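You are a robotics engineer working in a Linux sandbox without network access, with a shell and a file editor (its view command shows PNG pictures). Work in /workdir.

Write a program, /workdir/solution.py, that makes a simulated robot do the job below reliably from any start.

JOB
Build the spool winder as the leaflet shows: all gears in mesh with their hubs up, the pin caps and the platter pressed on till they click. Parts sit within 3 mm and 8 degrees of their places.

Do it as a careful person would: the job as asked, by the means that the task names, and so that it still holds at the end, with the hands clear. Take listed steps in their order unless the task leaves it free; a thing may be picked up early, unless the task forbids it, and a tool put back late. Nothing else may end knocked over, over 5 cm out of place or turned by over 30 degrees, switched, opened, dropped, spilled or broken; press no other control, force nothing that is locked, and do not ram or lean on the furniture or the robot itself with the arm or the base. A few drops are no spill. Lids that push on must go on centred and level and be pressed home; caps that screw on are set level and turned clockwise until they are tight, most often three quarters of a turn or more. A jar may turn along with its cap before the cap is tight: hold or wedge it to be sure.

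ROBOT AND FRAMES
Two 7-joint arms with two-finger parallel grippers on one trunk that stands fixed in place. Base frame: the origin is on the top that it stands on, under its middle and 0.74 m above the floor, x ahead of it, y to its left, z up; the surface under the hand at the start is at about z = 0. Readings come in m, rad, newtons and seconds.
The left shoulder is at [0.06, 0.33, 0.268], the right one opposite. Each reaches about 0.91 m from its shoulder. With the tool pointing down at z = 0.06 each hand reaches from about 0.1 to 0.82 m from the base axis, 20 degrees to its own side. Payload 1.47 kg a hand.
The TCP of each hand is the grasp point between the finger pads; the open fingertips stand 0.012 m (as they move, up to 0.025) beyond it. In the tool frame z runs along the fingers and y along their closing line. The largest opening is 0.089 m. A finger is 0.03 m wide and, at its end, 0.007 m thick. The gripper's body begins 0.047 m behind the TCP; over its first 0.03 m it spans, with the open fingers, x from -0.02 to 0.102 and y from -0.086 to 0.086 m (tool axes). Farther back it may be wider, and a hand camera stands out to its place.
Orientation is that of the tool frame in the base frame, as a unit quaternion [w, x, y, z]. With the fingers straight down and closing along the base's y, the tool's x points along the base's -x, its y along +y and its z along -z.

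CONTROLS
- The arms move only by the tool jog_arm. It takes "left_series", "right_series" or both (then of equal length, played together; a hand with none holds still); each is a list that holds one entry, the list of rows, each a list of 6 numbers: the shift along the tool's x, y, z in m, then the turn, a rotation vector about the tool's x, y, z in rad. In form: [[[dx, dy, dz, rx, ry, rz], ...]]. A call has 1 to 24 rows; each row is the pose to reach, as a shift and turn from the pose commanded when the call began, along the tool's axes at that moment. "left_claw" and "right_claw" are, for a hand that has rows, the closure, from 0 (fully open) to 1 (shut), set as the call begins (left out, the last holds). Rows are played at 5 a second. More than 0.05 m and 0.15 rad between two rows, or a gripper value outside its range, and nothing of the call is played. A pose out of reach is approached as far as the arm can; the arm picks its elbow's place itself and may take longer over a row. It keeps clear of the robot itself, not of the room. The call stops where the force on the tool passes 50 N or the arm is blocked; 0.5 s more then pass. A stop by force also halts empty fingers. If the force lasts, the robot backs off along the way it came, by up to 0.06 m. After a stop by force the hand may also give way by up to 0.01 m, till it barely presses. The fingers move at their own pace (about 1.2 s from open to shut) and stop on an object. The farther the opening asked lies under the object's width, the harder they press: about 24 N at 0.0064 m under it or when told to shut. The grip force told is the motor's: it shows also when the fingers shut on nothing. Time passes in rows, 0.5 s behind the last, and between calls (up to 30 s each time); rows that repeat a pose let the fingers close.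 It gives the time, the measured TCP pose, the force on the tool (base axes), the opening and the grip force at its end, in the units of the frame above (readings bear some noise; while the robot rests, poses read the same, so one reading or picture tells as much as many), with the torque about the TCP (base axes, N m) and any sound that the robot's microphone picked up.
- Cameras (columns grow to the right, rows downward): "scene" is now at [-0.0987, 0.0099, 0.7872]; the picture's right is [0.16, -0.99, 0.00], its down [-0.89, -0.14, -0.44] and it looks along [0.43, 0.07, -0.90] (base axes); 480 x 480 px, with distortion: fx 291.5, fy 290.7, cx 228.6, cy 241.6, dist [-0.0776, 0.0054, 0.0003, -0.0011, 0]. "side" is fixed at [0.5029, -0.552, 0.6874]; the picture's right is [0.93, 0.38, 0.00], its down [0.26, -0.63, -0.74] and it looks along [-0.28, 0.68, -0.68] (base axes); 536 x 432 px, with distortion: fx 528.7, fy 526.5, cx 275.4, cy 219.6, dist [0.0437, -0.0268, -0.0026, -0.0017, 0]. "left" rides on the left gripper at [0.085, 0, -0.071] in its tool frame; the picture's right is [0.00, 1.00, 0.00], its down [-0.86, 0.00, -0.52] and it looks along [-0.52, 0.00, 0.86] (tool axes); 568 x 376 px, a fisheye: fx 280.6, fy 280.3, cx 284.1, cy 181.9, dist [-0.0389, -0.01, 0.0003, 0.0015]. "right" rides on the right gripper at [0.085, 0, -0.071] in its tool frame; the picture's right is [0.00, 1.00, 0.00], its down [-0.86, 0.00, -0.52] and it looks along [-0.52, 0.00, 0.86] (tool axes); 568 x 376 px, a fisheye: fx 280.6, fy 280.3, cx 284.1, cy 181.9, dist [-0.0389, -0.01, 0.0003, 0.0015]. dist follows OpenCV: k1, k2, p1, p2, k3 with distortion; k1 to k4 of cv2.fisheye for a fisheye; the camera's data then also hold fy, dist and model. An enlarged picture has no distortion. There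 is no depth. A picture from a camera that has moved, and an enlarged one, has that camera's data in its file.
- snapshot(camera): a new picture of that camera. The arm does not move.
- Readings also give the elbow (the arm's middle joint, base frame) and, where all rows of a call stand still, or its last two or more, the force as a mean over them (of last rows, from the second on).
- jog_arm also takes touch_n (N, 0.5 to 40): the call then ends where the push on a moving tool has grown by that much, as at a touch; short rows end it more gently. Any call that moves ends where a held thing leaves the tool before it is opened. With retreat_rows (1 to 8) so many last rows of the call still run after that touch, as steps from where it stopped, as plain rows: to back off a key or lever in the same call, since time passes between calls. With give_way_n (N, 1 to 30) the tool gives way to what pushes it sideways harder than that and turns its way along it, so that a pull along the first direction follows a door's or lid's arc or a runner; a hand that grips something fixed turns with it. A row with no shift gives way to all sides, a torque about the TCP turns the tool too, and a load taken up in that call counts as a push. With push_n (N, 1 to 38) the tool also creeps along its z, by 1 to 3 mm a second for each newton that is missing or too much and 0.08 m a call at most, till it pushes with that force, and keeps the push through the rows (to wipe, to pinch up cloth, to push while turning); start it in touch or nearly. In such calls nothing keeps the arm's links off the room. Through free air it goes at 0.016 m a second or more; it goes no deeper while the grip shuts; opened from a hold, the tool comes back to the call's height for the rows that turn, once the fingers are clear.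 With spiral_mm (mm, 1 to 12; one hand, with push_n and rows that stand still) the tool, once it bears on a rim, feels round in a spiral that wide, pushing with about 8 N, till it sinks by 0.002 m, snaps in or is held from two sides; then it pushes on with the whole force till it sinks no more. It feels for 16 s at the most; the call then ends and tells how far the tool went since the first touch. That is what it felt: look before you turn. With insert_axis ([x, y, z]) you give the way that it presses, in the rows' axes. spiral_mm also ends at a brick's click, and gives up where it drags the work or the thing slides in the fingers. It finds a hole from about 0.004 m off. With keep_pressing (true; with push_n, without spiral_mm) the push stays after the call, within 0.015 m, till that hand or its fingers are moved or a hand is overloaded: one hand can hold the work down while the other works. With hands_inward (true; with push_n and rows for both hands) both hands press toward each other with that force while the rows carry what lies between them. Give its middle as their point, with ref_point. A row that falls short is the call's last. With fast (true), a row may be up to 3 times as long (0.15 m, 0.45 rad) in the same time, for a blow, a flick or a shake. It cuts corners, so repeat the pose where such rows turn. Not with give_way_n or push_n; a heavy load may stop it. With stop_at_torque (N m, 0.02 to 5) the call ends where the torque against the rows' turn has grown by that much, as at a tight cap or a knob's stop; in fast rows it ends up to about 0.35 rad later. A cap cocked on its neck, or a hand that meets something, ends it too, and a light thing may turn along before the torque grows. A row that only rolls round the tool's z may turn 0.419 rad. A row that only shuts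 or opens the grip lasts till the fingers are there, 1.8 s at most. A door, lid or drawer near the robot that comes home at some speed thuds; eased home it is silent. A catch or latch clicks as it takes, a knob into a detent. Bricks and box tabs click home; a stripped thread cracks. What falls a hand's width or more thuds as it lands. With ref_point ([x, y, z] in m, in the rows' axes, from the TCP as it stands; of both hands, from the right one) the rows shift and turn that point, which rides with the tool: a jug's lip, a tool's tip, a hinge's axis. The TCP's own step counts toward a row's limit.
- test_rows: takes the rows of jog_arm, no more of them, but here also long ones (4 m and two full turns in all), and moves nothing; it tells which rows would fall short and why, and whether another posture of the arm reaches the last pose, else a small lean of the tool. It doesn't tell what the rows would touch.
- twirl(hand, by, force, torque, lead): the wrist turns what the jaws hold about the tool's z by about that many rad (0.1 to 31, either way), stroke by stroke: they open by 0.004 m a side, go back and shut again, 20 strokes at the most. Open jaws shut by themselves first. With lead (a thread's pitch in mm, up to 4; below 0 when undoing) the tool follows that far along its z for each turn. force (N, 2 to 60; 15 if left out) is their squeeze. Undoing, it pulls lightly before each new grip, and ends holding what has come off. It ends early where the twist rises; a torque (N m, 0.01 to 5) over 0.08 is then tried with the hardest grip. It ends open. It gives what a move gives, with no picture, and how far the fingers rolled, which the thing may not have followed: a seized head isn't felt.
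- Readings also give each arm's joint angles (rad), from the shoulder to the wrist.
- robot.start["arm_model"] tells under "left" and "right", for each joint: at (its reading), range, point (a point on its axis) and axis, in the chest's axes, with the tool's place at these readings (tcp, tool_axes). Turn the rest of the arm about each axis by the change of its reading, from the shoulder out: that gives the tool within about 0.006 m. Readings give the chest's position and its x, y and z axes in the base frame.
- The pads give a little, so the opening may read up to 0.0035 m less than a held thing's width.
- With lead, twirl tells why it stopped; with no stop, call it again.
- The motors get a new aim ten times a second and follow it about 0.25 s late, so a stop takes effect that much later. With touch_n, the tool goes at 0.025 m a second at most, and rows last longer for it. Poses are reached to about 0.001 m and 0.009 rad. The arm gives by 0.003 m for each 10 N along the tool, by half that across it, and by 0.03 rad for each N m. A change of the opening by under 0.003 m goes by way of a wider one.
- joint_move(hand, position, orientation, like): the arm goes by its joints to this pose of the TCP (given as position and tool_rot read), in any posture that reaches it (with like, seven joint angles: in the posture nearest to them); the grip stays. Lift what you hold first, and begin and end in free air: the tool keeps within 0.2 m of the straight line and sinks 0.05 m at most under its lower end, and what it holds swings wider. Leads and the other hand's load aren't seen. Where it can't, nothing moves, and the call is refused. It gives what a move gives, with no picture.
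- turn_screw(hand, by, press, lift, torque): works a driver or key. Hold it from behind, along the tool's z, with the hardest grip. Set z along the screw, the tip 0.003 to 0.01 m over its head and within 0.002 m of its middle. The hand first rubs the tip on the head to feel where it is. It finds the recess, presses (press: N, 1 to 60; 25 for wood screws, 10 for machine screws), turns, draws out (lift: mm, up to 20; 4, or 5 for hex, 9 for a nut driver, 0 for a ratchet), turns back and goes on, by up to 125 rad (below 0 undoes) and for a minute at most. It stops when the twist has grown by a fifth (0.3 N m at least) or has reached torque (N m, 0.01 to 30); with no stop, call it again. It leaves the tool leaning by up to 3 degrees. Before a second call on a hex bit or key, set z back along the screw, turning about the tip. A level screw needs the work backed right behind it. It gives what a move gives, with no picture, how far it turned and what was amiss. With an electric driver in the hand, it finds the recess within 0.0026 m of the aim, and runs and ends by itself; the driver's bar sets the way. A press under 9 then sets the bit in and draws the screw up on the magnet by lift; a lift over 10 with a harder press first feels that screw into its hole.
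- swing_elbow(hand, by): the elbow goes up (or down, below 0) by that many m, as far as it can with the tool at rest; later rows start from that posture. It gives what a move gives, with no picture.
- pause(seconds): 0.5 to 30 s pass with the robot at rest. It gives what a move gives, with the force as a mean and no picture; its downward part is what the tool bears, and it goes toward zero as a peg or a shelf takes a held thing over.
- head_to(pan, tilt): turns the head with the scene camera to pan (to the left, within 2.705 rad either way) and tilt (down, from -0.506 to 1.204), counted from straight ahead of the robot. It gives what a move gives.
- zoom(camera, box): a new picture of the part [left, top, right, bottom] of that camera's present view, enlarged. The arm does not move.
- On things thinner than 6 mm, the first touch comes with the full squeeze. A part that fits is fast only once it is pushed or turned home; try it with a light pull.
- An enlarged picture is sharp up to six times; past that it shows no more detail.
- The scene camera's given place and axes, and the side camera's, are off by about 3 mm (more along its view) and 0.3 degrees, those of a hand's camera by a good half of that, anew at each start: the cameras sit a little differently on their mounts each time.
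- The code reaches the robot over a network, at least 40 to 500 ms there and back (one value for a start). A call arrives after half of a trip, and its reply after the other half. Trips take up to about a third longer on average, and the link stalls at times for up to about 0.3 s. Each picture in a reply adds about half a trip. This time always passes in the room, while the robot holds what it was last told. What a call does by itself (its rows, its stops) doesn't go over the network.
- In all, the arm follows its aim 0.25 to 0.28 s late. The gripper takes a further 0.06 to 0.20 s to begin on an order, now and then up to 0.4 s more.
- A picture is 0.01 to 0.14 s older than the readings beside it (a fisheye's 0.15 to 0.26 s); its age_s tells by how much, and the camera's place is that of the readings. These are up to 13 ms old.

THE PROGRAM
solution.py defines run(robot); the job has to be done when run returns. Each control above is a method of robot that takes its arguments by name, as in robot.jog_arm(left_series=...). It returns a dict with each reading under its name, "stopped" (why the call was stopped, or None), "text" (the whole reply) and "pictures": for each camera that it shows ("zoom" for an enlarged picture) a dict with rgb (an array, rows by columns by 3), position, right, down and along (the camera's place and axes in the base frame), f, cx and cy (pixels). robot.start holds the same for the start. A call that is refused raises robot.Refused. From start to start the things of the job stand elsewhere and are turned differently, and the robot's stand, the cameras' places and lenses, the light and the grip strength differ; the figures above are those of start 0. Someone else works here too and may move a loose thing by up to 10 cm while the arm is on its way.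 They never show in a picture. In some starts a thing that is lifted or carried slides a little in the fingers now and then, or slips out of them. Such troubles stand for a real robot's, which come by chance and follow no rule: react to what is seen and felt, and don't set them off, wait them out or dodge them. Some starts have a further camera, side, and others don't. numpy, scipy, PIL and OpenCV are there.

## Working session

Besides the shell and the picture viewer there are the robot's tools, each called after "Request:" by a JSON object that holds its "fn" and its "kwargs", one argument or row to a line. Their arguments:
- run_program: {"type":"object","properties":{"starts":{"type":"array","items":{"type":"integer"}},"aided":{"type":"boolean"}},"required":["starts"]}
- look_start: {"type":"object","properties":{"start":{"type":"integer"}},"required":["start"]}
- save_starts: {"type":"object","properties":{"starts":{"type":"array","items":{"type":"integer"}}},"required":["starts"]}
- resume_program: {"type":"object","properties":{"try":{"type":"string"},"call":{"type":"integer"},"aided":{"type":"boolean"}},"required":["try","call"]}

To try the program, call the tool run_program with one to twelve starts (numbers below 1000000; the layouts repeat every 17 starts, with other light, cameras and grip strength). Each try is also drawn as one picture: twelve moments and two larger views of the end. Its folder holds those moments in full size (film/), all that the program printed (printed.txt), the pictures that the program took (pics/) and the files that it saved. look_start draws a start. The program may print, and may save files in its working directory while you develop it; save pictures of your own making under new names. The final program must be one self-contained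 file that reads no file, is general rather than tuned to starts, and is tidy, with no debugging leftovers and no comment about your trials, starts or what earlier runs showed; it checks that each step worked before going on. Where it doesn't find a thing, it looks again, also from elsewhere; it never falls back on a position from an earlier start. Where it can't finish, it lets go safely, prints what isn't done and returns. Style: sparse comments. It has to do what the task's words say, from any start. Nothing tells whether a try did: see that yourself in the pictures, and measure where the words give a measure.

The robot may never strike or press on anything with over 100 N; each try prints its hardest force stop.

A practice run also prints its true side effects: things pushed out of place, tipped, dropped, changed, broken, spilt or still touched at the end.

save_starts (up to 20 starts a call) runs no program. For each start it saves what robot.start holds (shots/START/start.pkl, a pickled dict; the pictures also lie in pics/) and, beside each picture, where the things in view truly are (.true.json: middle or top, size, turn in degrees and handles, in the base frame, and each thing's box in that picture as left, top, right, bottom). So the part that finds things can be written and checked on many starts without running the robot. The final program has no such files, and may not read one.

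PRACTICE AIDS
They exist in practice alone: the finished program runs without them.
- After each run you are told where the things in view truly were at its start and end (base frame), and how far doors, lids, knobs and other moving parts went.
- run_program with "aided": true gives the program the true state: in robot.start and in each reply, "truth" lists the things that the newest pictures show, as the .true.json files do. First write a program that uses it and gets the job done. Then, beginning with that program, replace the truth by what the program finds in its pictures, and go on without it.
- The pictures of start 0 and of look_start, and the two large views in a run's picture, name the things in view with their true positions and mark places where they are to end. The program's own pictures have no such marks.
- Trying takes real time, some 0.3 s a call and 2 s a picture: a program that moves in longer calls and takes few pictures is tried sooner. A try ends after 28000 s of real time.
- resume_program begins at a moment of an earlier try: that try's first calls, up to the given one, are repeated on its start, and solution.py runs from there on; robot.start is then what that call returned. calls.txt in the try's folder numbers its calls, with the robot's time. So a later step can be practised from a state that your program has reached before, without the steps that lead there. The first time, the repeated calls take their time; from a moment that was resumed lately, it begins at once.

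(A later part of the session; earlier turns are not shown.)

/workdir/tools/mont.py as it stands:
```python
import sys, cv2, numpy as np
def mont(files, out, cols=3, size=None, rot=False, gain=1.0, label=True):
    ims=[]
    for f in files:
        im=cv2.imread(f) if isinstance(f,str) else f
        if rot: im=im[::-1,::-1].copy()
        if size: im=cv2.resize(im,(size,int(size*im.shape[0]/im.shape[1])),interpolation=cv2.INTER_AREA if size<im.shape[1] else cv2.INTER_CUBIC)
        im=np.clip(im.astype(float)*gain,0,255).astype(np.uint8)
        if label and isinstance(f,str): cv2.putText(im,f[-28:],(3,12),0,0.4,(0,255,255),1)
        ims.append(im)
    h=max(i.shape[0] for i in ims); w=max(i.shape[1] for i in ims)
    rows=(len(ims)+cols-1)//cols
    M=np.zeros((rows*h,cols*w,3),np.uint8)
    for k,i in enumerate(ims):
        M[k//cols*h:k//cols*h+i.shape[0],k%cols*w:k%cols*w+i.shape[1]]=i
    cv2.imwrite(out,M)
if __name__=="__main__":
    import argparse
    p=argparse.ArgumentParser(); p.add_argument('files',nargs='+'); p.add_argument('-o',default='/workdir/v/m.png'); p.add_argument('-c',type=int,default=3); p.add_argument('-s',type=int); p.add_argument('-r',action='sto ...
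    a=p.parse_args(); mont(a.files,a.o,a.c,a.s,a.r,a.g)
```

View /workdir/v/a.png

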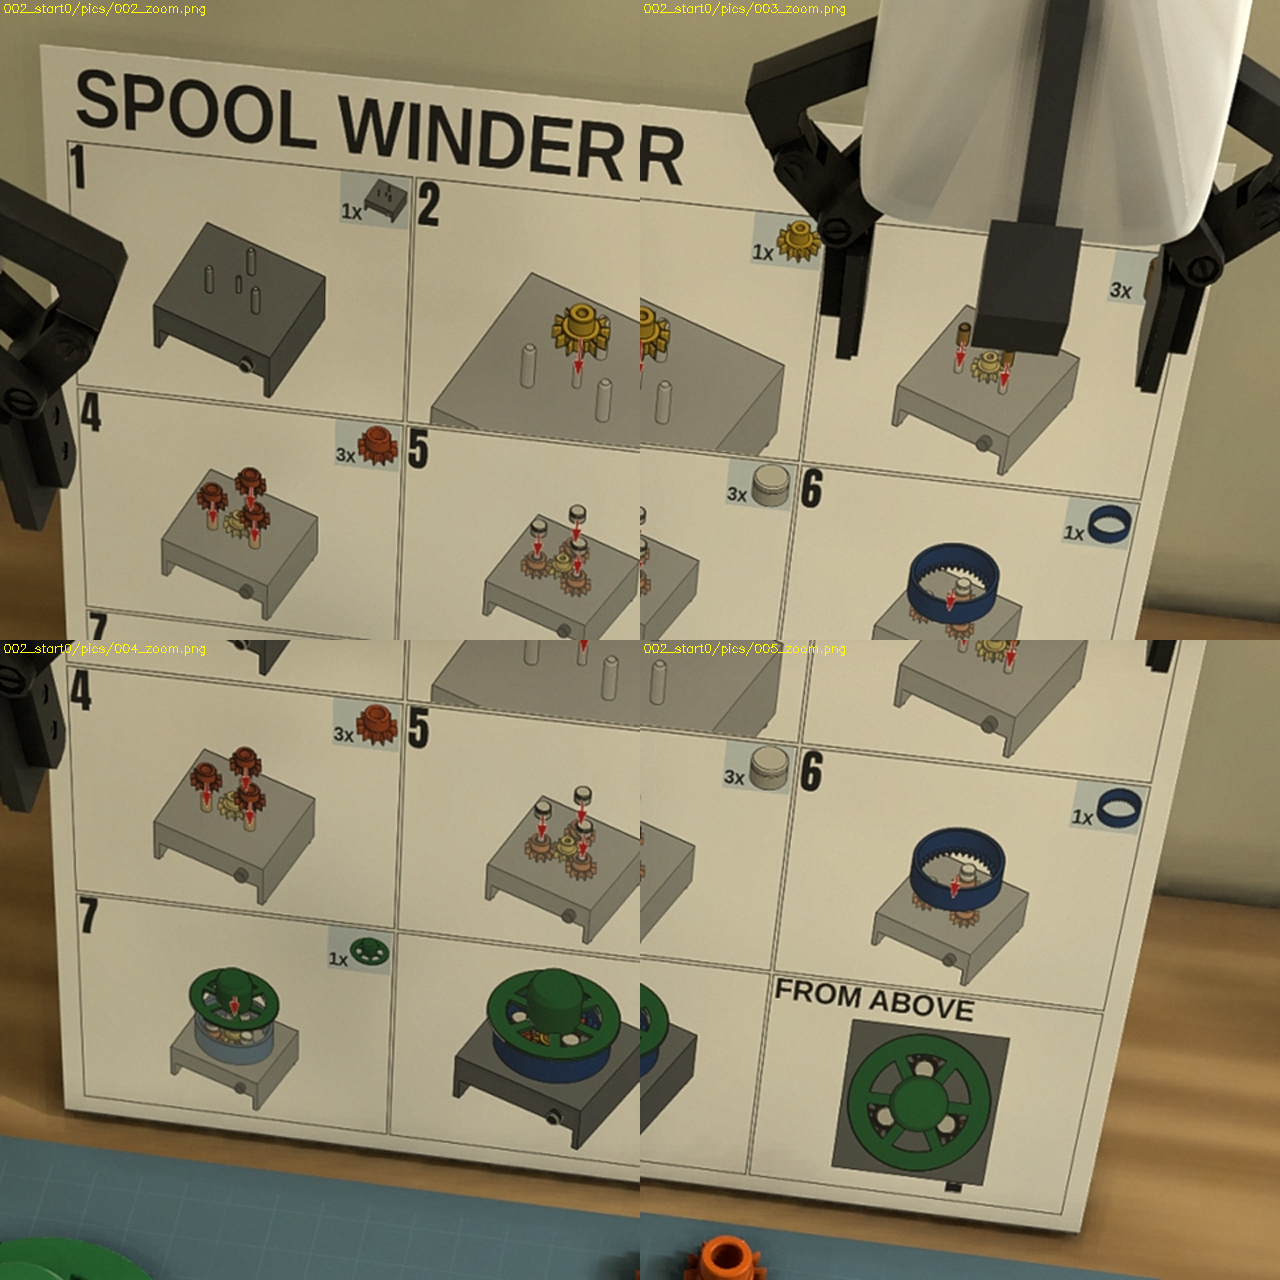

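View /workdir/v/b.png

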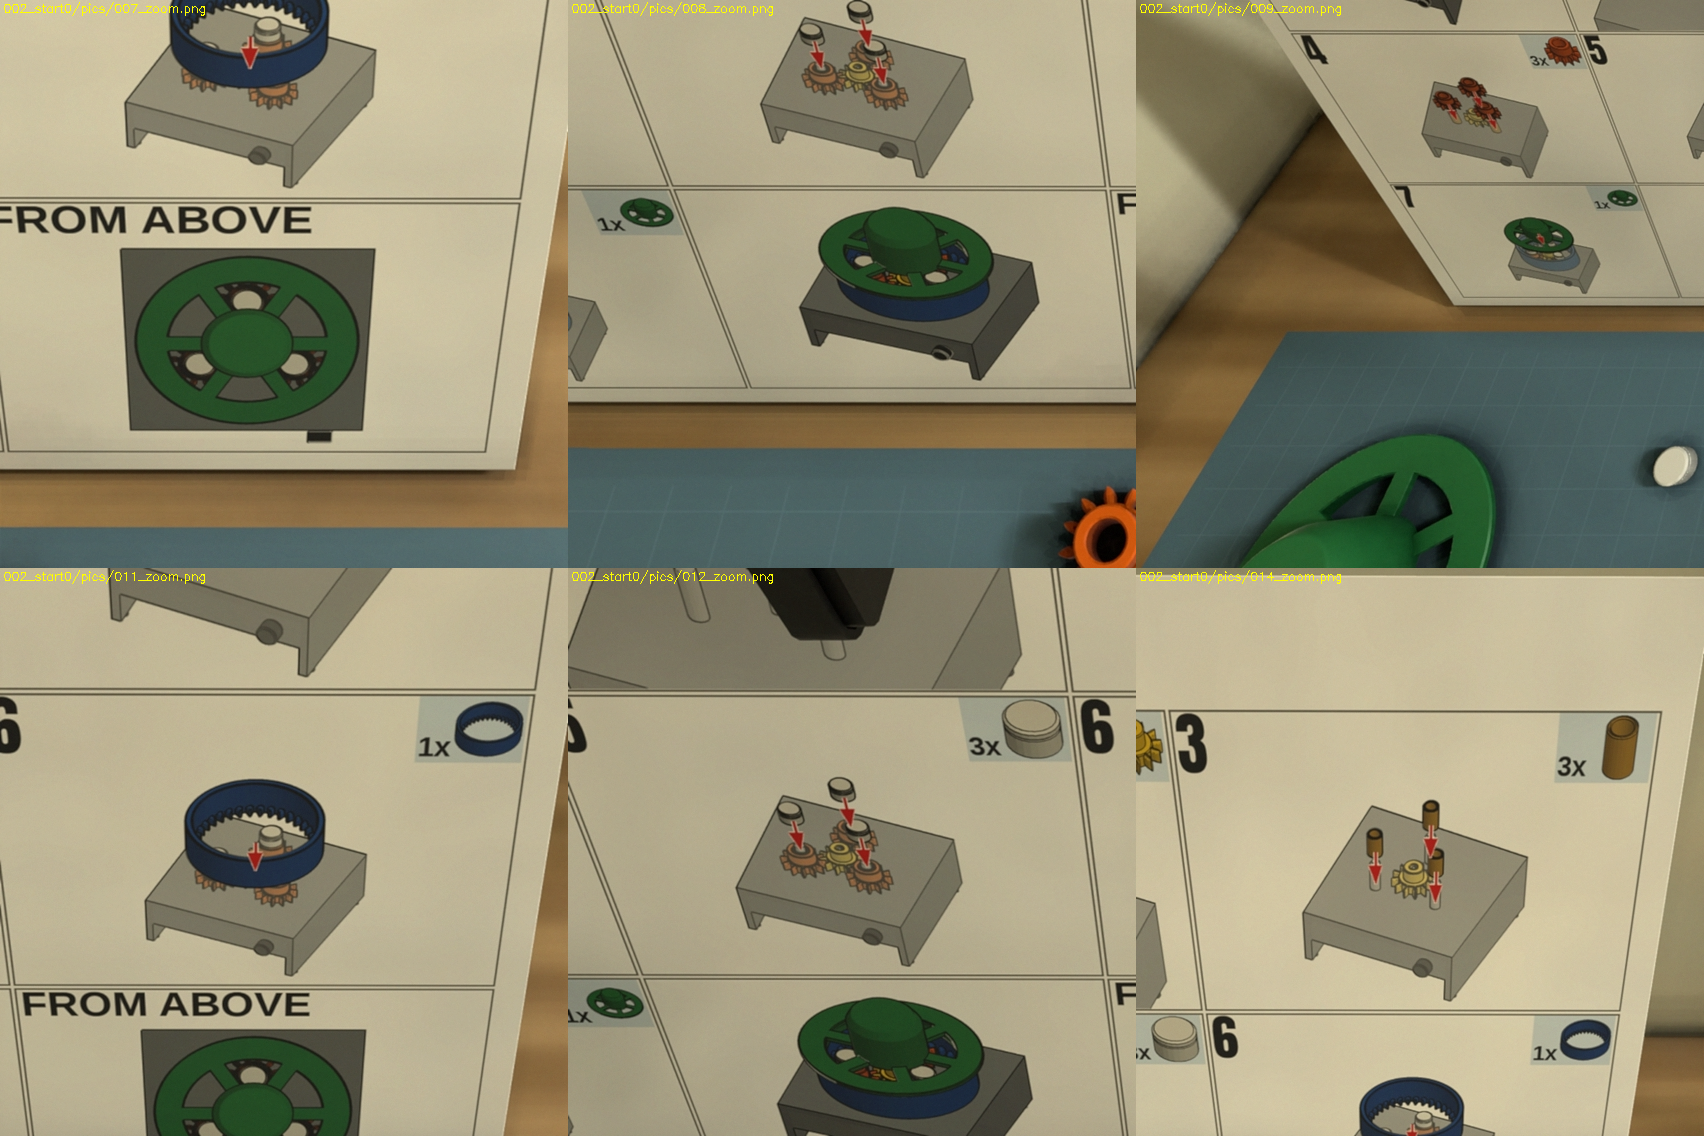

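```bash
cd /workdir; ls shots/1 shots/1/pics; cat > tools/summ.py <<'EOF'
import json,pickle,glob,numpy as np
for s in range(17):
    st=pickle.load(open(f'shots/{s}/start.pkl','rb'))
    th={}
    for f in glob.glob(f'shots/{s}/pics/*.true.json'):
        for t in json.load(open(f))['things']:
            th[(t['name'],tuple(t['centre']))]=t
    print('== start',s,list(st['pictures'].keys()),st['left_position'],st['right_position'],st['head pan, tilt'],st['pictures']['scene']['position'],st['chest position'])
    for k in sorted(th):
        t=th[k]
        print('   ',t['name'],t['centre'],t['size'],t['yaw'],t['tilt'],t['foot_top_z'],{a:b for a,b in t.items() if a not in('name','centre','size','yaw','tilt','foot_top_z','box')} or '') if s<3 or t['tilt']!=0 or t['name'] in('winder base','spool winder leaflet') else None
    print('   n=',len(th), sorted(set(k[0] for k in th)) if len(th)!=14 else '')
EOF
python3 tools/summ.py; python3 tools/mont.py shots/{0..8}/pics/000_scene.png -c 3 -g 1.4 -o v/a.png;  python3 tools/mont.py shots/{9..16}/pics/000_scene.png -c 3 -g 1.4 -o v/b.png
```

```text
shots/1:
pics
start.pkl

shots/1/pics:
000_left.json
000_left.png
000_left.true.json
000_right.json
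000_right.png
000_right.true.json
000_scene.json
000_scene.png
000_scene.true.json
000_side.json
000_side.png
000_side.true.json
== start 0 ['scene', 'right', 'left', 'side'] [0.3673, 0.2816, 0.3338] [0.5072, -0.0206, 0.3035] [0.161, 1.115] [-0.0987  0.0099  0.7872] [0.0, -0.0, 0.2681]
    bronze bush [0.118, 0.001, 0.01] [0.012, 0.011, 0.02] -107.0 0 [0.0, 0.02] 
    bronze bush [0.146, -0.238, 0.01] [0.012, 0.011, 0.02] -35.0 0 [0.0, 0.02] 
    bronze bush [0.227, 0.208, 0.01] [0.012, 0.011, 0.02] 23.0 0 [0.0, 0.02] 
    pin cap [0.129, -0.043, 0.006] [0.018, 0.018, 0.012] -74.0 0 [0.0, 0.012] 
    pin cap [0.181, -0.032, 0.006] [0.018, 0.018, 0.012] 52.0 0 [0.0, 0.012] 
    pin cap [0.412, 0.158, 0.006] [0.018, 0.018, 0.012] 168.0 0 [0.0, 0.012] 
    planet gear [0.233, -0.227, 0.01] [0.034, 0.034, 0.019] 93.0 0 [0.0, 0.019] 
    planet gear [0.365, -0.154, 0.01] [0.034, 0.034, 0.019] -165.0 0 [0.0, 0.019] 
    planet gear [0.451, 0.047, 0.01] [0.034, 0.034, 0.019] -19.0 0 [0.0, 0.019] 
    ring gear [0.133, 0.212, 0.017] [0.108, 0.106, 0.034] 8.0 0 [0.0, 0.034] 
    spool platter [0.365, 0.301, 0.024] [0.122, 0.122, 0.048] -1.0 0 [0.0, 0.048] 
    spool winder leaflet [0.592, 0.111, 0.133] [0.42, 0.193, 0.265] -90.0 0 [0.0, 0.265] 
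    sun gear [0.227, -0.131, 0.01] [0.034, 0.034, 0.019] 107.0 0 [0.0, 0.019] 
    winder base [0.309, 0.028, 0.041] [0.132, 0.142, 0.081] 131.0 0 [0.0, 0.081] 
   n= 14 
== start 1 ['scene', 'right', 'left', 'side'] [0.3917, 0.4422, 0.3103] [0.4621, 0.0245, 0.2967] [0.658, 1.063] [-0.1081  0.0401  0.7905] [-0.0, -0.0001, 0.2681]
    bronze bush [0.21, 0.322, 0.01] [0.012, 0.011, 0.02] 104.0 0 [0.0, 0.02] 
    bronze bush [0.212, 0.354, 0.01] [0.012, 0.011, 0.02] 127.0 0 [0.0, 0.02] 
    bronze bush [0.392, 0.181, 0.01] [0.012, 0.011, 0.02] 150.0 0 [0.0, 0.02] 
    pin cap [0.173, 0.212, 0.006] [0.018, 0.018, 0.012] -63.0 0 [0.0, 0.012] 
    pin cap [0.279, 0.096, 0.006] [0.018, 0.018, 0.012] 142.0 0 [0.0, 0.012] 
    pin cap [0.31, 0.147, 0.006] [0.018, 0.018, 0.012] -5.0 0 [0.0, 0.012] 
    planet gear [0.112, 0.121, 0.01] [0.034, 0.034, 0.019] -112.0 0 [0.0, 0.019] 
    planet gear [0.456, 0.233, 0.01] [0.034, 0.034, 0.019] 5.0 0 [0.0, 0.019] 
    planet gear [0.495, 0.34, 0.01] [0.034, 0.034, 0.019] 22.0 0 [0.0, 0.019] 
    radio module [0.403, -0.082, 0.019] [0.024, 0.022, 0.038] -96.0 0 [0.0, 0.038] 
    relay [0.403, -0.139, 0.012] [0.02, 0.016, 0.024] -83.0 0 [0.0, 0.025] 
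    ring gear [0.165, 0.486, 0.017] [0.108, 0.106, 0.034] -38.0 0 [0.0, 0.034] 
    spool platter [0.369, 0.588, 0.024] [0.122, 0.122, 0.048] -61.0 0 [0.0, 0.048] 
    spool winder leaflet [0.637, 0.314, 0.133] [0.42, 0.193, 0.265] -92.0 0 [0.0, 0.265] 
    sun gear [0.414, 0.105, 0.01] [0.034, 0.034, 0.019] 70.0 0 [0.0, 0.019] 
    winder base [0.377, 0.386, 0.041] [0.132, 0.142, 0.081] 5.0 0 [0.0, 0.081] 
   n= 16 ['bronze bush', 'pin cap', 'planet gear', 'radio module', 'relay', 'ring gear', 'spool platter', 'spool winder leaflet', 'sun gear', 'winder base']
== start 2 ['scene', 'right', 'left', 'side'] [0.3954, 0.2405, 0.3387] [0.45, -0.1083, 0.2809] [0.312, 1.145] [-0.103   0.0184  0.7853] [-0.0002, 0.0, 0.2679]
    bronze bush [0.216, -0.041, 0.01] [0.012, 0.011, 0.02] -75.0 0 [0.0, 0.02] 
    bronze bush [0.372, 0.037, 0.01] [0.012, 0.011, 0.02] -81.0 0 [0.0, 0.02] 
    bronze bush [0.588, -0.086, 0.01] [0.012, 0.011, 0.02] -6.0 0 [0.0, 0.02] 
    pin cap [0.224, 0.063, 0.006] [0.018, 0.018, 0.012] -67.0 0 [0.0, 0.012] 
    pin cap [0.357, -0.083, 0.006] [0.018, 0.018, 0.012] 104.0 0 [0.0, 0.012] 
    pin cap [0.419, 0.073, 0.006] [0.018, 0.018, 0.012] 53.0 0 [0.0, 0.012] 
    planet gear [0.162, 0.177, 0.01] [0.034, 0.034, 0.019] 7.0 0 [0.0, 0.019] 
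    planet gear [0.405, -0.179, 0.01] [0.034, 0.034, 0.019] -16.0 0 [0.0, 0.019] 
    planet gear [0.431, 0.008, 0.01] [0.034, 0.034, 0.019] 7.0 0 [0.0, 0.019] 
    radio module [0.403, -0.282, 0.019] [0.024, 0.022, 0.038] -96.0 0 [0.0, 0.038] 
    relay [0.403, -0.339, 0.012] [0.02, 0.016, 0.024] -83.0 0 [0.0, 0.025] 
    ring gear [0.219, 0.37, 0.017] [0.108, 0.106, 0.034] 126.0 0 [0.0, 0.034] 
    spool platter [0.38, 0.367, 0.024] [0.122, 0.122, 0.048] -169.0 0 [0.0, 0.048] 
    spool winder leaflet [0.636, 0.156, 0.133] [0.42, 0.193, 0.265] -88.0 0 [0.0, 0.265] 
    sun gear [0.252, -0.09, 0.01] [0.034, 0.034, 0.019] -147.0 0 [0.0, 0.019] 
    winder base [0.289, 0.177, 0.041] [0.132, 0.142, 0.081] -178.0 0 [0.0, 0.081] 
   n= 16 ['bronze bush', 'pin cap', 'planet gear', 'radio module', 'relay', 'ring gear', 'spool platter', 'spool winder leaflet', 'sun gear', 'winder base']
== start 3 ['scene', 'right', 'left', 'side'] [0.3871, 0.254, 0.3672] [0.4479, -0.1168, 0.2867] [0.211, 1.009] [-0.0925  0.0145  0.7941] [0.0001, -0.0002, 0.268]
    spool winder leaflet [0.647, 0.106, 0.133] [0.42, 0.193, 0.265] -88.0 0 [0.0, 0.265] 
    winder base [0.145, -0.087, 0.041] [0.132, 0.142, 0.081] 172.0 0 [0.0, 0.081] 
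   n= 16 ['bronze bush', 'pin cap', 'planet gear', 'radio module', 'relay', 'ring gear', 'spool platter', 'spool winder leaflet', 'sun gear', 'winder base']
== start 4 ['scene', 'right', 'left', 'side'] [0.4173, 0.413, 0.3769] [0.388, 0.0533, 0.3422] [0.314, 1.051] [-0.0968  0.0205  0.7913] [-0.0002, -0.0001, 0.268]
    spool winder leaflet [0.642, 0.161, 0.133] [0.42, 0.193, 0.265] -90.0 0 [0.0, 0.265] 
    winder base [0.328, 0.158, 0.041] [0.132, 0.142, 0.081] -81.0 0 [0.0, 0.081] 
   n= 14 
== start 5 ['scene', 'right', 'left', 'side'] [0.3512, 0.5011, 0.3783] [0.3903, 0.0351, 0.33] [0.649, 1.035] [-0.1063  0.0407  0.7923] [-0.0002, -0.0001, 0.268]
    spool winder leaflet [0.592, 0.311, 0.133] [0.42, 0.193, 0.265] -90.0 0 [0.0, 0.265] 
    winder base [0.394, 0.329, 0.041] [0.132, 0.142, 0.081] -82.0 0 [0.0, 0.081] 
   n= 16 ['bronze bush', 'pin cap', 'planet gear', 'radio module', 'relay', 'ring gear', 'spool platter', 'spool winder leaflet', 'sun gear', 'winder base']
== start 6 ['scene', 'right', 'left', 'side'] [0.4022, 0.3513, 0.3724] [0.3893, -0.0426, 0.3135] [0.33, 1.096] [-0.1001  0.0205  0.7884] [0.0001, -0.0001, 0.268]
    spool winder leaflet [0.64, 0.176, 0.133] [0.42, 0.193, 0.265] -86.0 0 [0.0, 0.265] 
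    winder base [0.392, 0.183, 0.041] [0.132, 0.142, 0.081] -90.0 0 [0.0, 0.081] 
   n= 16 ['bronze bush', 'pin cap', 'planet gear', 'radio module', 'relay', 'ring gear', 'spool platter', 'spool winder leaflet', 'sun gear', 'winder base']
== start 7 ['scene', 'right', 'left', 'side'] [0.3844, 0.371, 0.3324] [0.4626, -0.0203, 0.3056] [0.133, 1.052] [-0.0943  0.0088  0.7912] [0.0001, 0.0001, 0.268]
    spool winder leaflet [0.592, 0.111, 0.133] [0.42, 0.193, 0.265] -90.0 0 [0.0, 0.265] 
    winder base [0.209, 0.162, 0.041] [0.132, 0.142, 0.081] 172.0 0 [0.0, 0.081] 
   n= 15 ['bronze bush', 'pin cap', 'planet gear', 'radio module', 'ring gear', 'spool platter', 'spool winder leaflet', 'sun gear', 'winder base']
== start 8 ['scene', 'right', 'left', 'side'] [0.3522, 0.4671, 0.3437] [0.3905, 0.0296, 0.3649] [0.576, 1.059] [-0.1048  0.0359  0.7908] [-0.0, -0.0, 0.2679]
    spool winder leaflet [0.65, 0.381, 0.133] [0.42, 0.193, 0.265] -90.0 0 [0.0, 0.265] 
    winder base [0.226, 0.372, 0.041] [0.132, 0.142, 0.081] -150.0 0 [0.0, 0.081] 
   n= 16 ['bronze bush', 'pin cap', 'planet gear', 'radio module', 'relay', 'ring gear', 'spool platter', 'spool winder leaflet', 'sun gear', 'winder base']
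== start 9 ['scene', 'right', 'left', 'side'] [0.4721, 0.4347, 0.3299] [0.3175, -0.043, 0.3698] [0.274, 1.059] [-0.0967  0.0178  0.7908] [0.0001, -0.0, 0.268]
    spool winder leaflet [0.646, 0.161, 0.133] [0.42, 0.193, 0.265] -91.0 0 [0.0, 0.265] 
    winder base [0.351, 0.144, 0.041] [0.132, 0.142, 0.081] -100.0 0 [0.0, 0.081] 
   n= 15 ['bronze bush', 'pin cap', 'planet gear', 'radio module', 'ring gear', 'spool platter', 'spool winder leaflet', 'sun gear', 'winder base']
== start 10 ['scene', 'right', 'left', 'side'] [0.3711, 0.3839, 0.34] [0.3887, -0.0476, 0.3244] [0.265, 1.04] [-0.0952  0.0175  0.792 ] [-0.0, 0.0, 0.268]
    spool winder leaflet [0.652, 0.109, 0.133] [0.42, 0.193, 0.265] -90.0 0 [0.0, 0.265] 
    winder base [0.416, 0.177, 0.041] [0.132, 0.142, 0.081] -169.0 0 [0.0, 0.081] 
   n= 16 ['bronze bush', 'pin cap', 'planet gear', 'radio module', 'relay', 'ring gear', 'spool platter', 'spool winder leaflet', 'sun gear', 'winder base']
== start 11 ['scene', 'right', 'left', 'side'] [0.4592, 0.4043, 0.3546] [0.4622, -0.0245, 0.3447] [0.335, 1.07] [-0.0984  0.0214  0.7901] [-0.0, -0.0, 0.2679]
    spool winder leaflet [0.641, 0.195, 0.133] [0.42, 0.193, 0.265] -93.0 0 [0.0, 0.265] 
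    winder base [0.314, 0.171, 0.041] [0.132, 0.142, 0.081] 89.0 0 [0.0, 0.081] 
   n= 15 ['bronze bush', 'pin cap', 'planet gear', 'radio module', 'ring gear', 'spool platter', 'spool winder leaflet', 'sun gear', 'winder base']
== start 12 ['scene', 'right', 'left', 'side'] [0.379, 0.0985, 0.366] [0.3466, -0.1827, 0.366] [0.152, 1.107] [-0.098   0.0095  0.7878] [0.0, 0.0001, 0.2678]
    spool winder leaflet [0.596, 0.075, 0.133] [0.42, 0.193, 0.265] -90.0 0 [0.0, 0.265] 
    winder base [0.202, 0.054, 0.041] [0.132, 0.142, 0.081] 104.0 0 [0.0, 0.081] 
   n= 16 ['bronze bush', 'pin cap', 'planet gear', 'radio module', 'relay', 'ring gear', 'spool platter', 'spool winder leaflet', 'sun gear', 'winder base']
== start 13 ['scene', 'right', 'left', 'side'] [0.3951, 0.5048, 0.2884] [0.4609, 0.0409, 0.3444] [0.569, 1.086] [-0.1059  0.0346  0.7892] [-0.0, 0.0, 0.268]
    spool winder leaflet [0.632, 0.296, 0.133] [0.42, 0.193, 0.265] -90.0 0 [0.0, 0.265] 
    winder base [0.286, 0.236, 0.041] [0.132, 0.142, 0.081] 46.0 0 [0.0, 0.081] 
   n= 16 ['bronze bush', 'pin cap', 'planet gear', 'radio module', 'relay', 'ring gear', 'spool platter', 'spool winder leaflet', 'sun gear', 'winder base']
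== start 14 ['scene', 'right', 'left', 'side'] [0.376, 0.3727, 0.3495] [0.4617, -0.0302, 0.3479] [0.449, 1.093] [-0.1027  0.0276  0.7886] [0.0001, 0.0001, 0.2679]
    spool winder leaflet [0.652, 0.173, 0.133] [0.42, 0.193, 0.265] -90.0 0 [0.0, 0.265] 
    winder base [0.388, 0.145, 0.041] [0.132, 0.142, 0.081] 33.0 0 [0.0, 0.081] 
   n= 15 ['bronze bush', 'pin cap', 'planet gear', 'radio module', 'ring gear', 'spool platter', 'spool winder leaflet', 'sun gear', 'winder base']
== start 15 ['scene', 'right', 'left', 'side'] [0.3446, 0.4078, 0.3739] [0.4622, -0.0206, 0.2811] [0.253, 0.972] [-0.0909  0.0178  0.7968] [-0.0, -0.0001, 0.268]
    spool winder leaflet [0.642, 0.161, 0.133] [0.42, 0.193, 0.265] -90.0 0 [0.0, 0.265] 
    winder base [0.203, 0.172, 0.041] [0.132, 0.142, 0.081] -149.0 0 [0.0, 0.081] 
   n= 16 ['bronze bush', 'pin cap', 'planet gear', 'radio module', 'relay', 'ring gear', 'spool platter', 'spool winder leaflet', 'sun gear', 'winder base']
== start 16 ['scene', 'right', 'left', 'side'] [0.3493, 0.432, 0.3787] [0.4625, 0.0206, 0.3047] [0.34, 1.094] [-0.1001  0.0211  0.7885] [0.0002, -0.0, 0.2681]
    spool winder leaflet [0.634, 0.123, 0.133] [0.42, 0.193, 0.265] -91.0 0 [0.0, 0.265] 
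    winder base [0.288, 0.14, 0.041] [0.132, 0.142, 0.081] 18.0 0 [0.0, 0.081] 
   n= 15 ['bronze bush', 'pin cap', 'planet gear', 'radio module', 'ring gear', 'spool platter', 'spool winder leaflet', 'sun gear', 'winder base']
```

View /workdir/v/a.png

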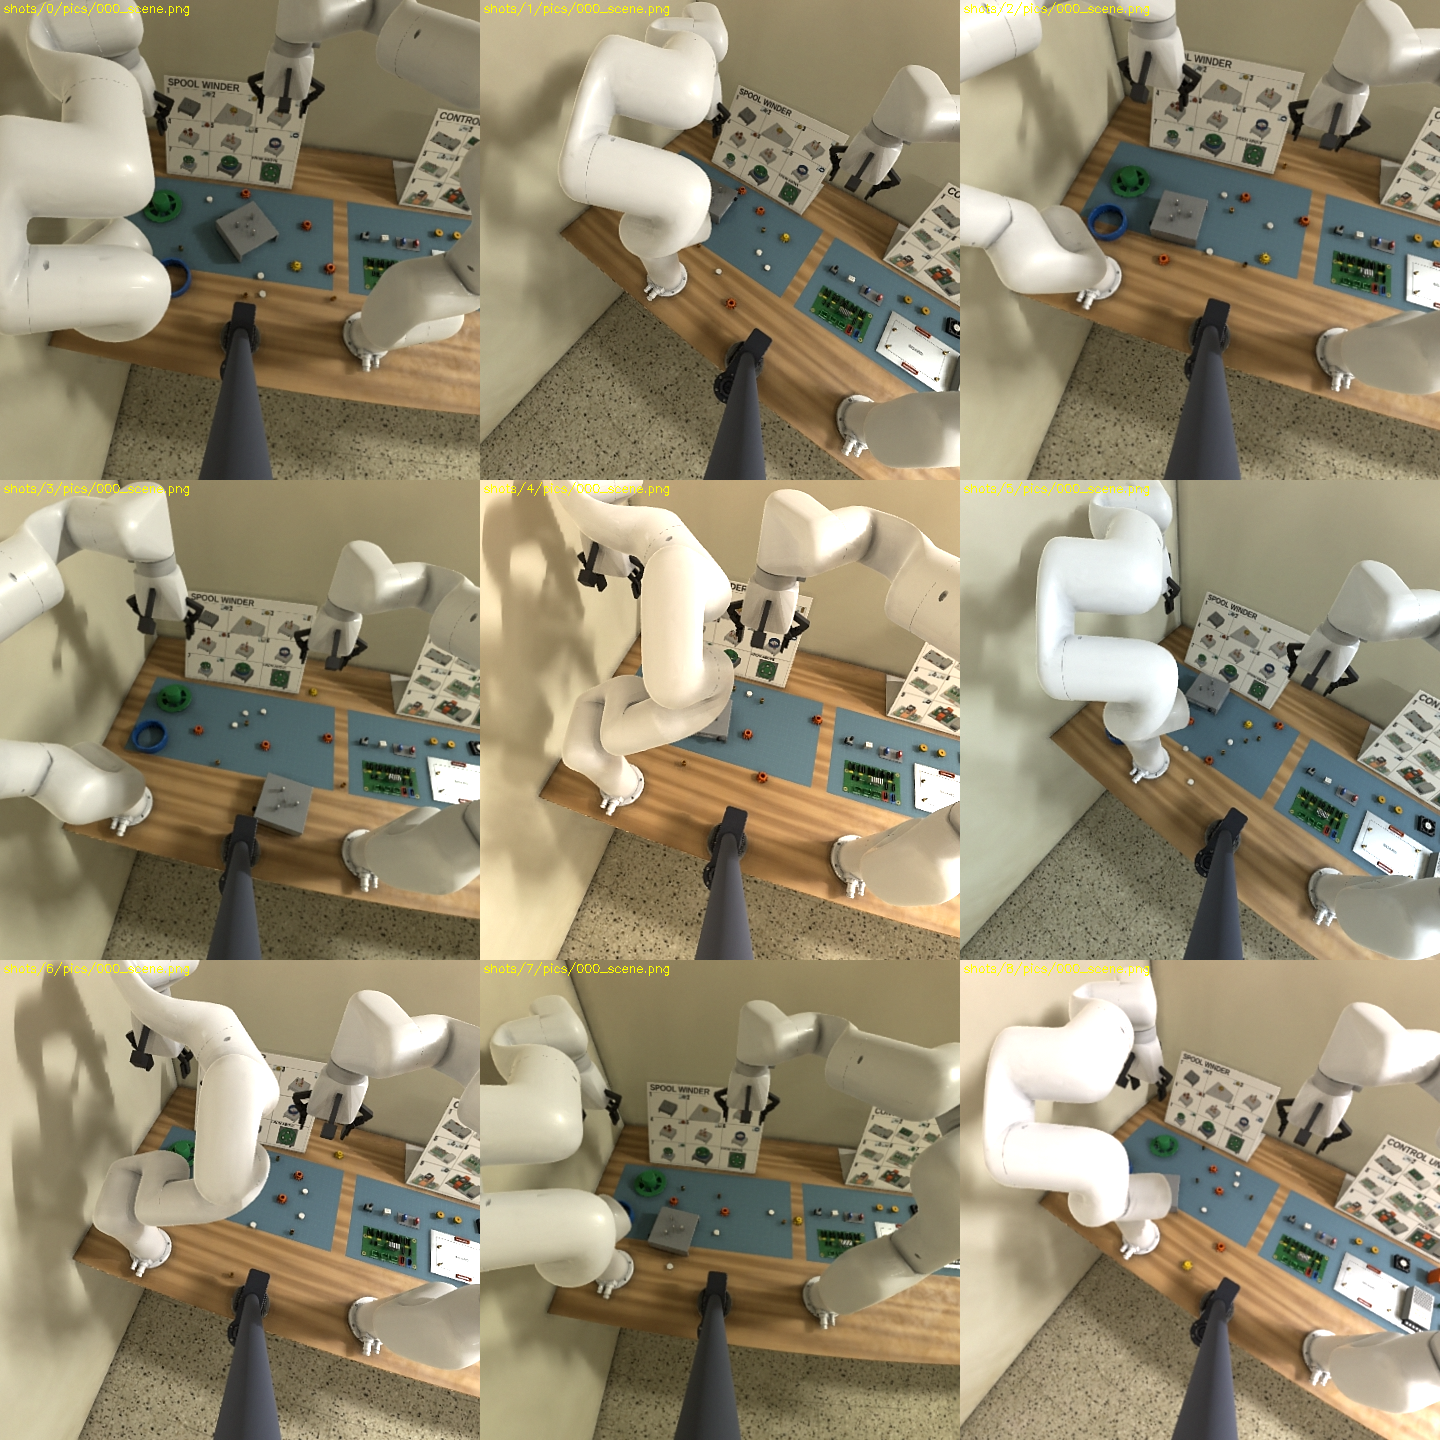

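View /workdir/v/b.png

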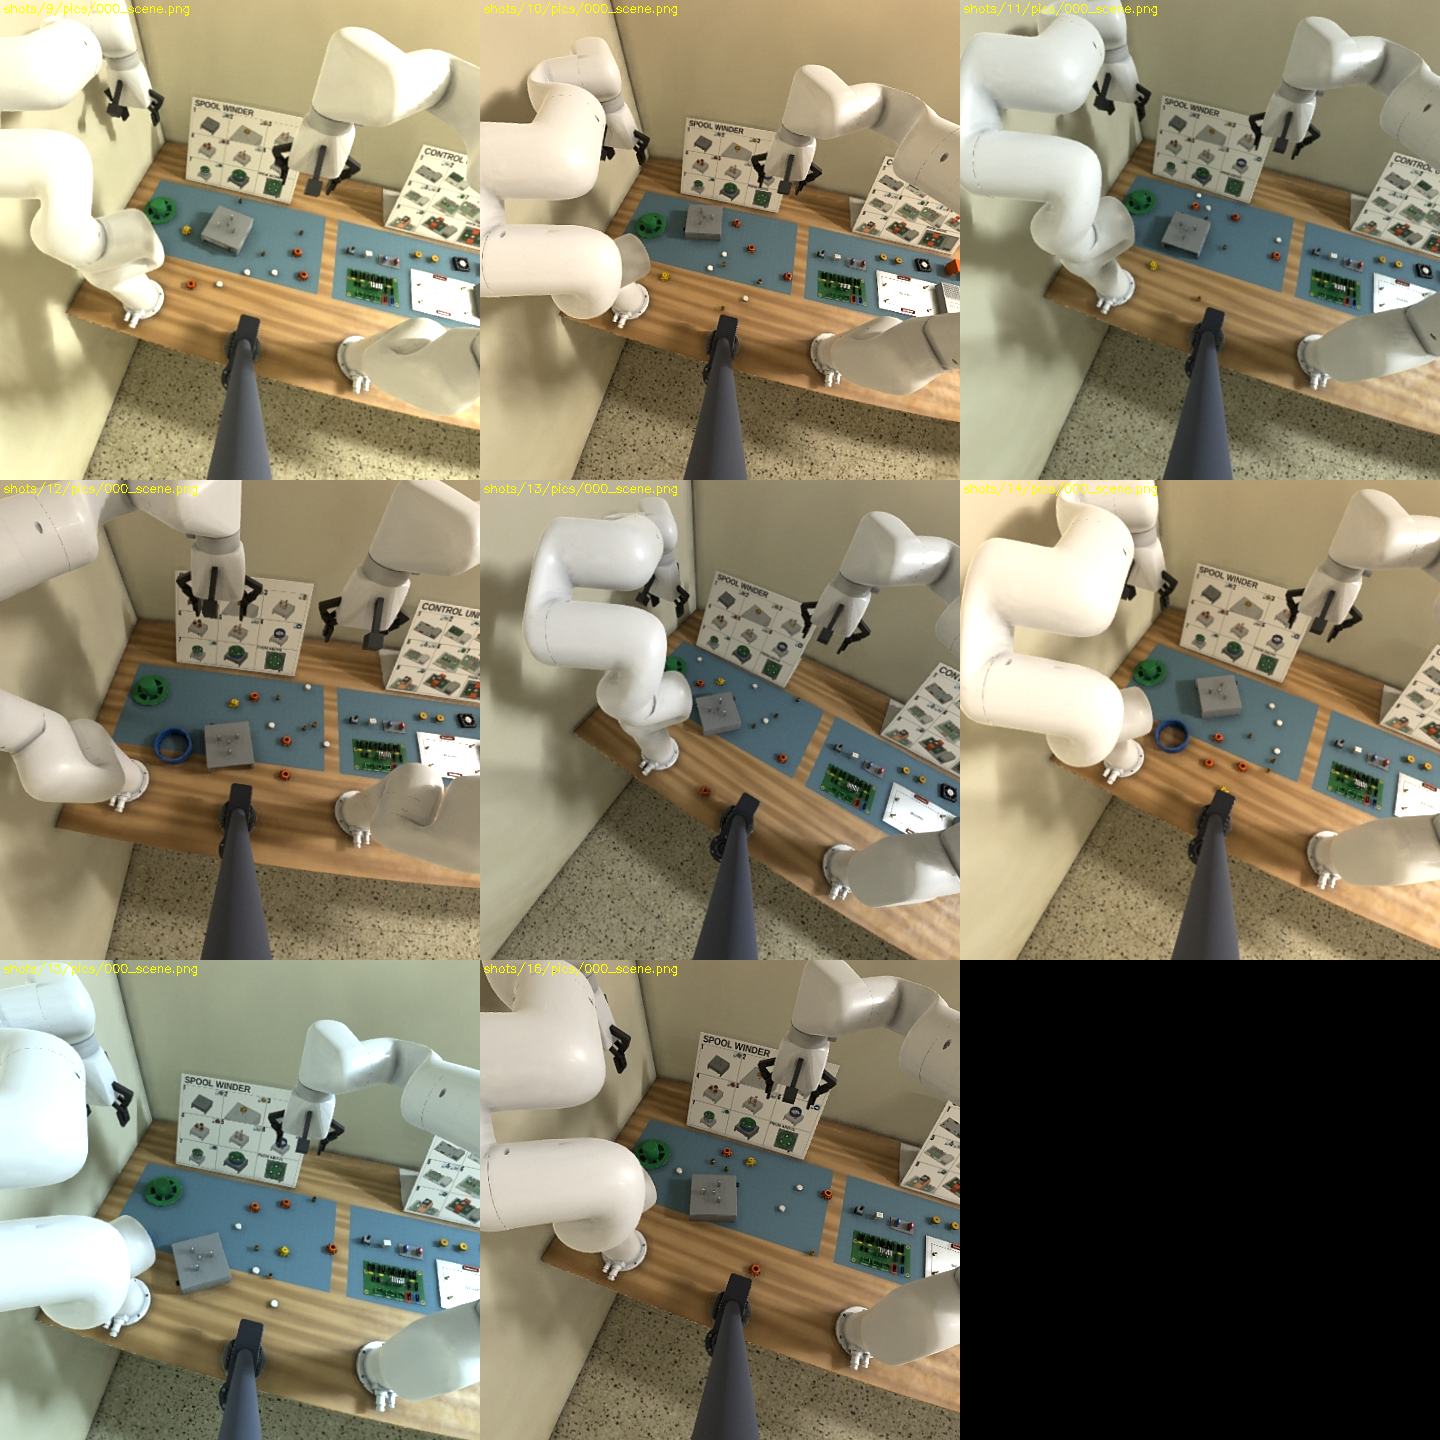

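```bash
cd /workdir; cat > tools/lay.py <<'EOF'
import json,pickle,glob,numpy as np,cv2
def truth(s):
    th={}
    for f in glob.glob(f'/workdir/shots/{s}/pics/*.true.json'):
        for t in json.load(open(f))['things']:
            th[(t['name'],tuple(t['centre']))]=t
    return list(th.values())
if __name__=="__main__":
  ims=[]
  col={'bronze bush':(0,90,150),'pin cap':(255,255,255),'planet gear':(0,100,255),'sun gear':(0,230,255),'ring gear':(255,50,0),'spool platter':(0,200,0),'winder base':(160,160,160)}
  for s in range(17):
    S=400
    im=np.full((int(0.85*S),int(1.15*S),3),50,np.uint8)
    P=lambda x,y:(int((0.72-y)*S),int((0.77-x)*S))
    for y in(.33,-.33): cv2.circle(im,P(.06,y),int(.063*S),(200,200,200),1)
    cv2.circle(im,P(0,0),int(.05*S),(200,200,200),1)
    for t in truth(s):
        x,y,_=t['centre'];a=np.radians(t['yaw']);w,h,_=t['size']
        c=col.get(t['name'],(200,0,200))
        if t['name'] in col and t['name']!='winder base': cv2.circle(im,P(x,y),int(w/2*S+.5),c,-1)
        else:
            R=np.array([[np.cos(a),-np.sin(a)],[np.sin(a),np.cos(a)]])
            cv2.polylines(im,[np.array([P(*(R@[i*w/2,j*h/2]+[x,y])) for i,j in((1,1),(1,-1),(-1,-1),(-1,1))])],True,c,1)
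    cv2.putText(im,str(s),(5,20),0,.7,(255,255,255),1); cv2.rectangle(im,(0,0),(im.shape[1]-1,im.shape[0]-1),(0,0,0),2)
    ims.append(im)
  from mont import mont
  mont(ims,'v/a.png',4)
EOF
python3 tools/lay.py; python3 - <<'EOF'
import pickle,pprint
st=pickle.load(open('/workdir/shots/0/start.pkl','rb'))
pprint.pprint(st['arm_model'],width=160)
print({k:(v if k!='rgb' else v.shape) for k,v in st['pictures']['left'].items()})
for s in range(17):
    st=pickle.load(open(f'/workdir/shots/{s}/start.pkl','rb'))
    p=st['pictures']['left']
    print(s,st['left_joint angles'],st['right_joint angles'],p['rgb'].shape,p['f'],p['cx'],p['cy'],p.get('model'),st['pictures']['scene']['rgb'].shape,st['pictures']['scene']['f'])
EOF
```

```text
{'left': {'at': [-0.92677, -0.84631, 0.68801, 2.2225, 0.49724, 1.62857, 2.74505],
          'axis': [[0.0, 0.0, -1.0],
                   [-0.7997, 0.6004, 0.0],
                   [0.4496, 0.5989, -0.6628],
                   [-0.3651, 0.8004, 0.4755],
                   [-0.9208, -0.3856, -0.0579],
                   [-0.3862, 0.9224, -0.0008],
                   [-0.0005, 0.0007, 1.0]],
          'point': [[0.06, 0.33, 0.0],
                    [0.06, 0.33, 0.0],
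                    [-0.0717, 0.1545, 0.1942],
                    [-0.0289, 0.156, 0.2246],
                    [0.2971, 0.2525, 0.3125],
                    [0.2971, 0.2525, 0.3125],
                    [0.3672, 0.2818, 0.2155]],
          'range': [[-3.05433, 3.05433],
                    [-2.02458, 2.05949],
                    [-3.05433, 3.05433],
                    [-0.05236, 3.15905],
                    [-3.05433, 3.05433],
                    [-1.65806, 3.10669],
                    [-3.05433, 3.05433]],
          'slides': [False, False, False, False, False, False, False],
          'tcp': [0.3673, 0.2817, 0.0657],
          'tool_axes': [[-1.0, 0.0, -0.0005], [0.0, 1.0, -0.0007], [0.0005, -0.0007, -1.0]]},
 'right': {'at': [0.29112, 0.23806, 0.36652, 1.54444, -0.08849, 1.37427, -2.4747],
           'axis': [[0.0, 0.0, 1.0],
                    [-0.287, 0.9579, 0.0],
                    [0.226, 0.0677, 0.9718],
                    [-0.6016, 0.7943, 0.0845],
                    [0.7719, 0.6053, -0.1945],
                    [-0.6174, 0.7867, -0.0022],
                    [0.002, -0.0012, -1.0]],
           'point': [[0.06, -0.33, 0.0],
                     [0.06, -0.33, 0.0],
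                     [0.1262, -0.3102, 0.2848],
                     [0.1664, -0.2785, 0.2732],
                     [0.4467, -0.0671, 0.2823],
                     [0.4467, -0.0671, 0.2823],
                     [0.5067, -0.0203, 0.1854]],
           'range': [[-3.05433, 3.05433],
                     [-2.02458, 2.05949],
                     [-3.05433, 3.05433],
                     [-0.05236, 3.15905],
                     [-3.05433, 3.05433],
                     [-1.65806, 3.10669],
                     [-3.05433, 3.05433]],
           'slides': [False, False, False, False, False, False, False],
           'tcp': [0.507, -0.0205, 0.0356],
           'tool_axes': [[-1.0, 0.0015, -0.002], [0.0015, 1.0, -0.0012], [0.002, -0.0012, -1.0]]}}
{'position': array([0.2821, 0.2825, 0.4045]), 'right': array([-2.e-04,  1.e+00, -2.e-04]), 'down': array([8.557e-01, 2.000e-04, 5.175e-01]), 'along': array([ 5.175e-01, -1.000e-04, -8.557e-01]), 'f': 280.6, 'cx': 284.1, 'cy': 181.9, 'fy': 280.3, 'dist': array([-0.0389, -0.01  ,  0.0003,  0.0015]), 'model': 'fisheye', 'age_s': 0.228, 'rgb': (376, 568, 3)}
0 [-0.927, -0.846, 0.688, 2.222, 0.497, 1.628, 2.745] [0.291, 0.237, 0.367, 1.545, -0.089, 1.374, -2.475] (376, 568, 3) 280.6 284.1 181.9 fisheye (480, 480, 3) 291.5
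1 [-1.016, -0.529, 0.539, 2.22, 0.267, 1.395, 2.555] [0.585, 0.199, 0.157, 1.6, -0.031, 1.344, -2.396] (376, 568, 3) 280.6 284.1 181.9 fisheye (480, 480, 3) 265.6
2 [0.634, -0.469, -0.288, 2.15, -0.129, 1.443, -2.749] [0.559, -0.098, -0.04, 1.998, -0.003, 1.243, -2.621] (376, 568, 3) 280.6 284.1 181.9 fisheye (480, 480, 3) 300.5
3 [0.344, -0.473, -0.084, 2.089, -0.038, 1.524, -2.871] [0.646, -0.122, -0.136, 2.004, -0.017, 1.258, -2.625] (376, 568, 3) 280.6 284.1 181.9 fisheye (480, 480, 3) 278.9
4 [-1.897, -1.025, 0.866, 1.897, 0.771, 1.936, 2.128] [0.792, 0.093, 0.075, 1.606, -0.007, 1.445, -2.274] (376, 568, 3) 280.6 284.1 181.9 fisheye (480, 480, 3) 281.9
5 [-0.986, -0.49, 0.328, 2.042, 0.152, 1.567, 2.447] [0.752, 0.044, 0.086, 1.696, -0.003, 1.401, -2.304] (376, 568, 3) 280.6 284.1 181.9 fisheye (480, 480, 3) 243.1
6 [-1.798, -1.173, 0.787, 1.957, 0.822, 2.046, 2.171] [0.648, -0.145, 0.066, 1.953, 0.01, 1.333, -2.433] (376, 568, 3) 280.6 284.1 181.9 fisheye (480, 480, 3) 270.7
7 [-0.911, -0.644, 0.56, 2.208, 0.325, 1.503, 2.674] [0.436, 0.099, 0.232, 1.702, -0.023, 1.342, -2.468] (376, 568, 3) 280.6 284.1 181.9 fisheye (480, 480, 3) 247.5
8 [-0.653, -0.534, 0.159, 2.196, 0.08, 1.475, 2.618] [0.756, 0.044, 0.075, 1.599, -0.003, 1.499, -2.313] (376, 568, 3) 280.6 284.1 181.9 fisheye (480, 480, 3) 242.2
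9 [-0.677, -0.199, 0.384, 1.943, 0.075, 1.382, 2.827] [0.731, -0.305, 0.089, 1.944, 0.026, 1.501, -2.328] (376, 568, 3) 280.6 284.1 181.9 fisheye (480, 480, 3) 261.8
10 [-0.784, -0.627, 0.433, 2.217, 0.25, 1.508, 2.7] [0.639, -0.157, 0.065, 1.934, 0.01, 1.365, -2.442] (376, 568, 3) 280.6 284.1 181.9 fisheye (480, 480, 3) 240.3
11 [-1.002, -0.326, 0.679, 1.927, 0.204, 1.475, 2.772] [0.482, 0.094, 0.178, 1.595, -0.017, 1.452, -2.478] (376, 568, 3) 280.6 284.1 181.9 fisheye (480, 480, 3) 249.3
12 [0.85, -0.283, -0.185, 1.932, -0.052, 1.489, -2.464] [1.089, -0.586, -0.424, 2.119, -0.23, 1.567, -2.412] (376, 568, 3) 280.6 284.1 181.9 fisheye (480, 480, 3) 275.4
13 [-0.915, -0.368, 0.372, 2.206, 0.136, 1.283, 2.536] [0.578, 0.253, 0.204, 1.396, -0.051, 1.497, -2.361] (376, 568, 3) 280.6 284.1 181.9 fisheye (480, 480, 3) 244.3
14 [-0.752, -0.611, 0.433, 2.18, 0.244, 1.531, 2.742] [0.483, 0.082, 0.168, 1.6, -0.016, 1.459, -2.489] (376, 568, 3) 280.6 284.1 181.9 fisheye (480, 480, 3) 262.7
15 [-0.86, -0.668, 0.379, 2.152, 0.232, 1.621, 2.597] [0.483, 0.101, 0.182, 1.77, -0.019, 1.272, -2.471] (376, 568, 3) 280.6 284.1 181.9 fisheye (480, 480, 3) 300.1
16 [-0.979, -0.637, 0.417, 2.11, 0.244, 1.623, 2.519] [0.565, 0.192, 0.171, 1.588, -0.033, 1.365, -2.402] (376, 568, 3) 280.6 284.1 181.9 fisheye (480, 480, 3) 291.0
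```

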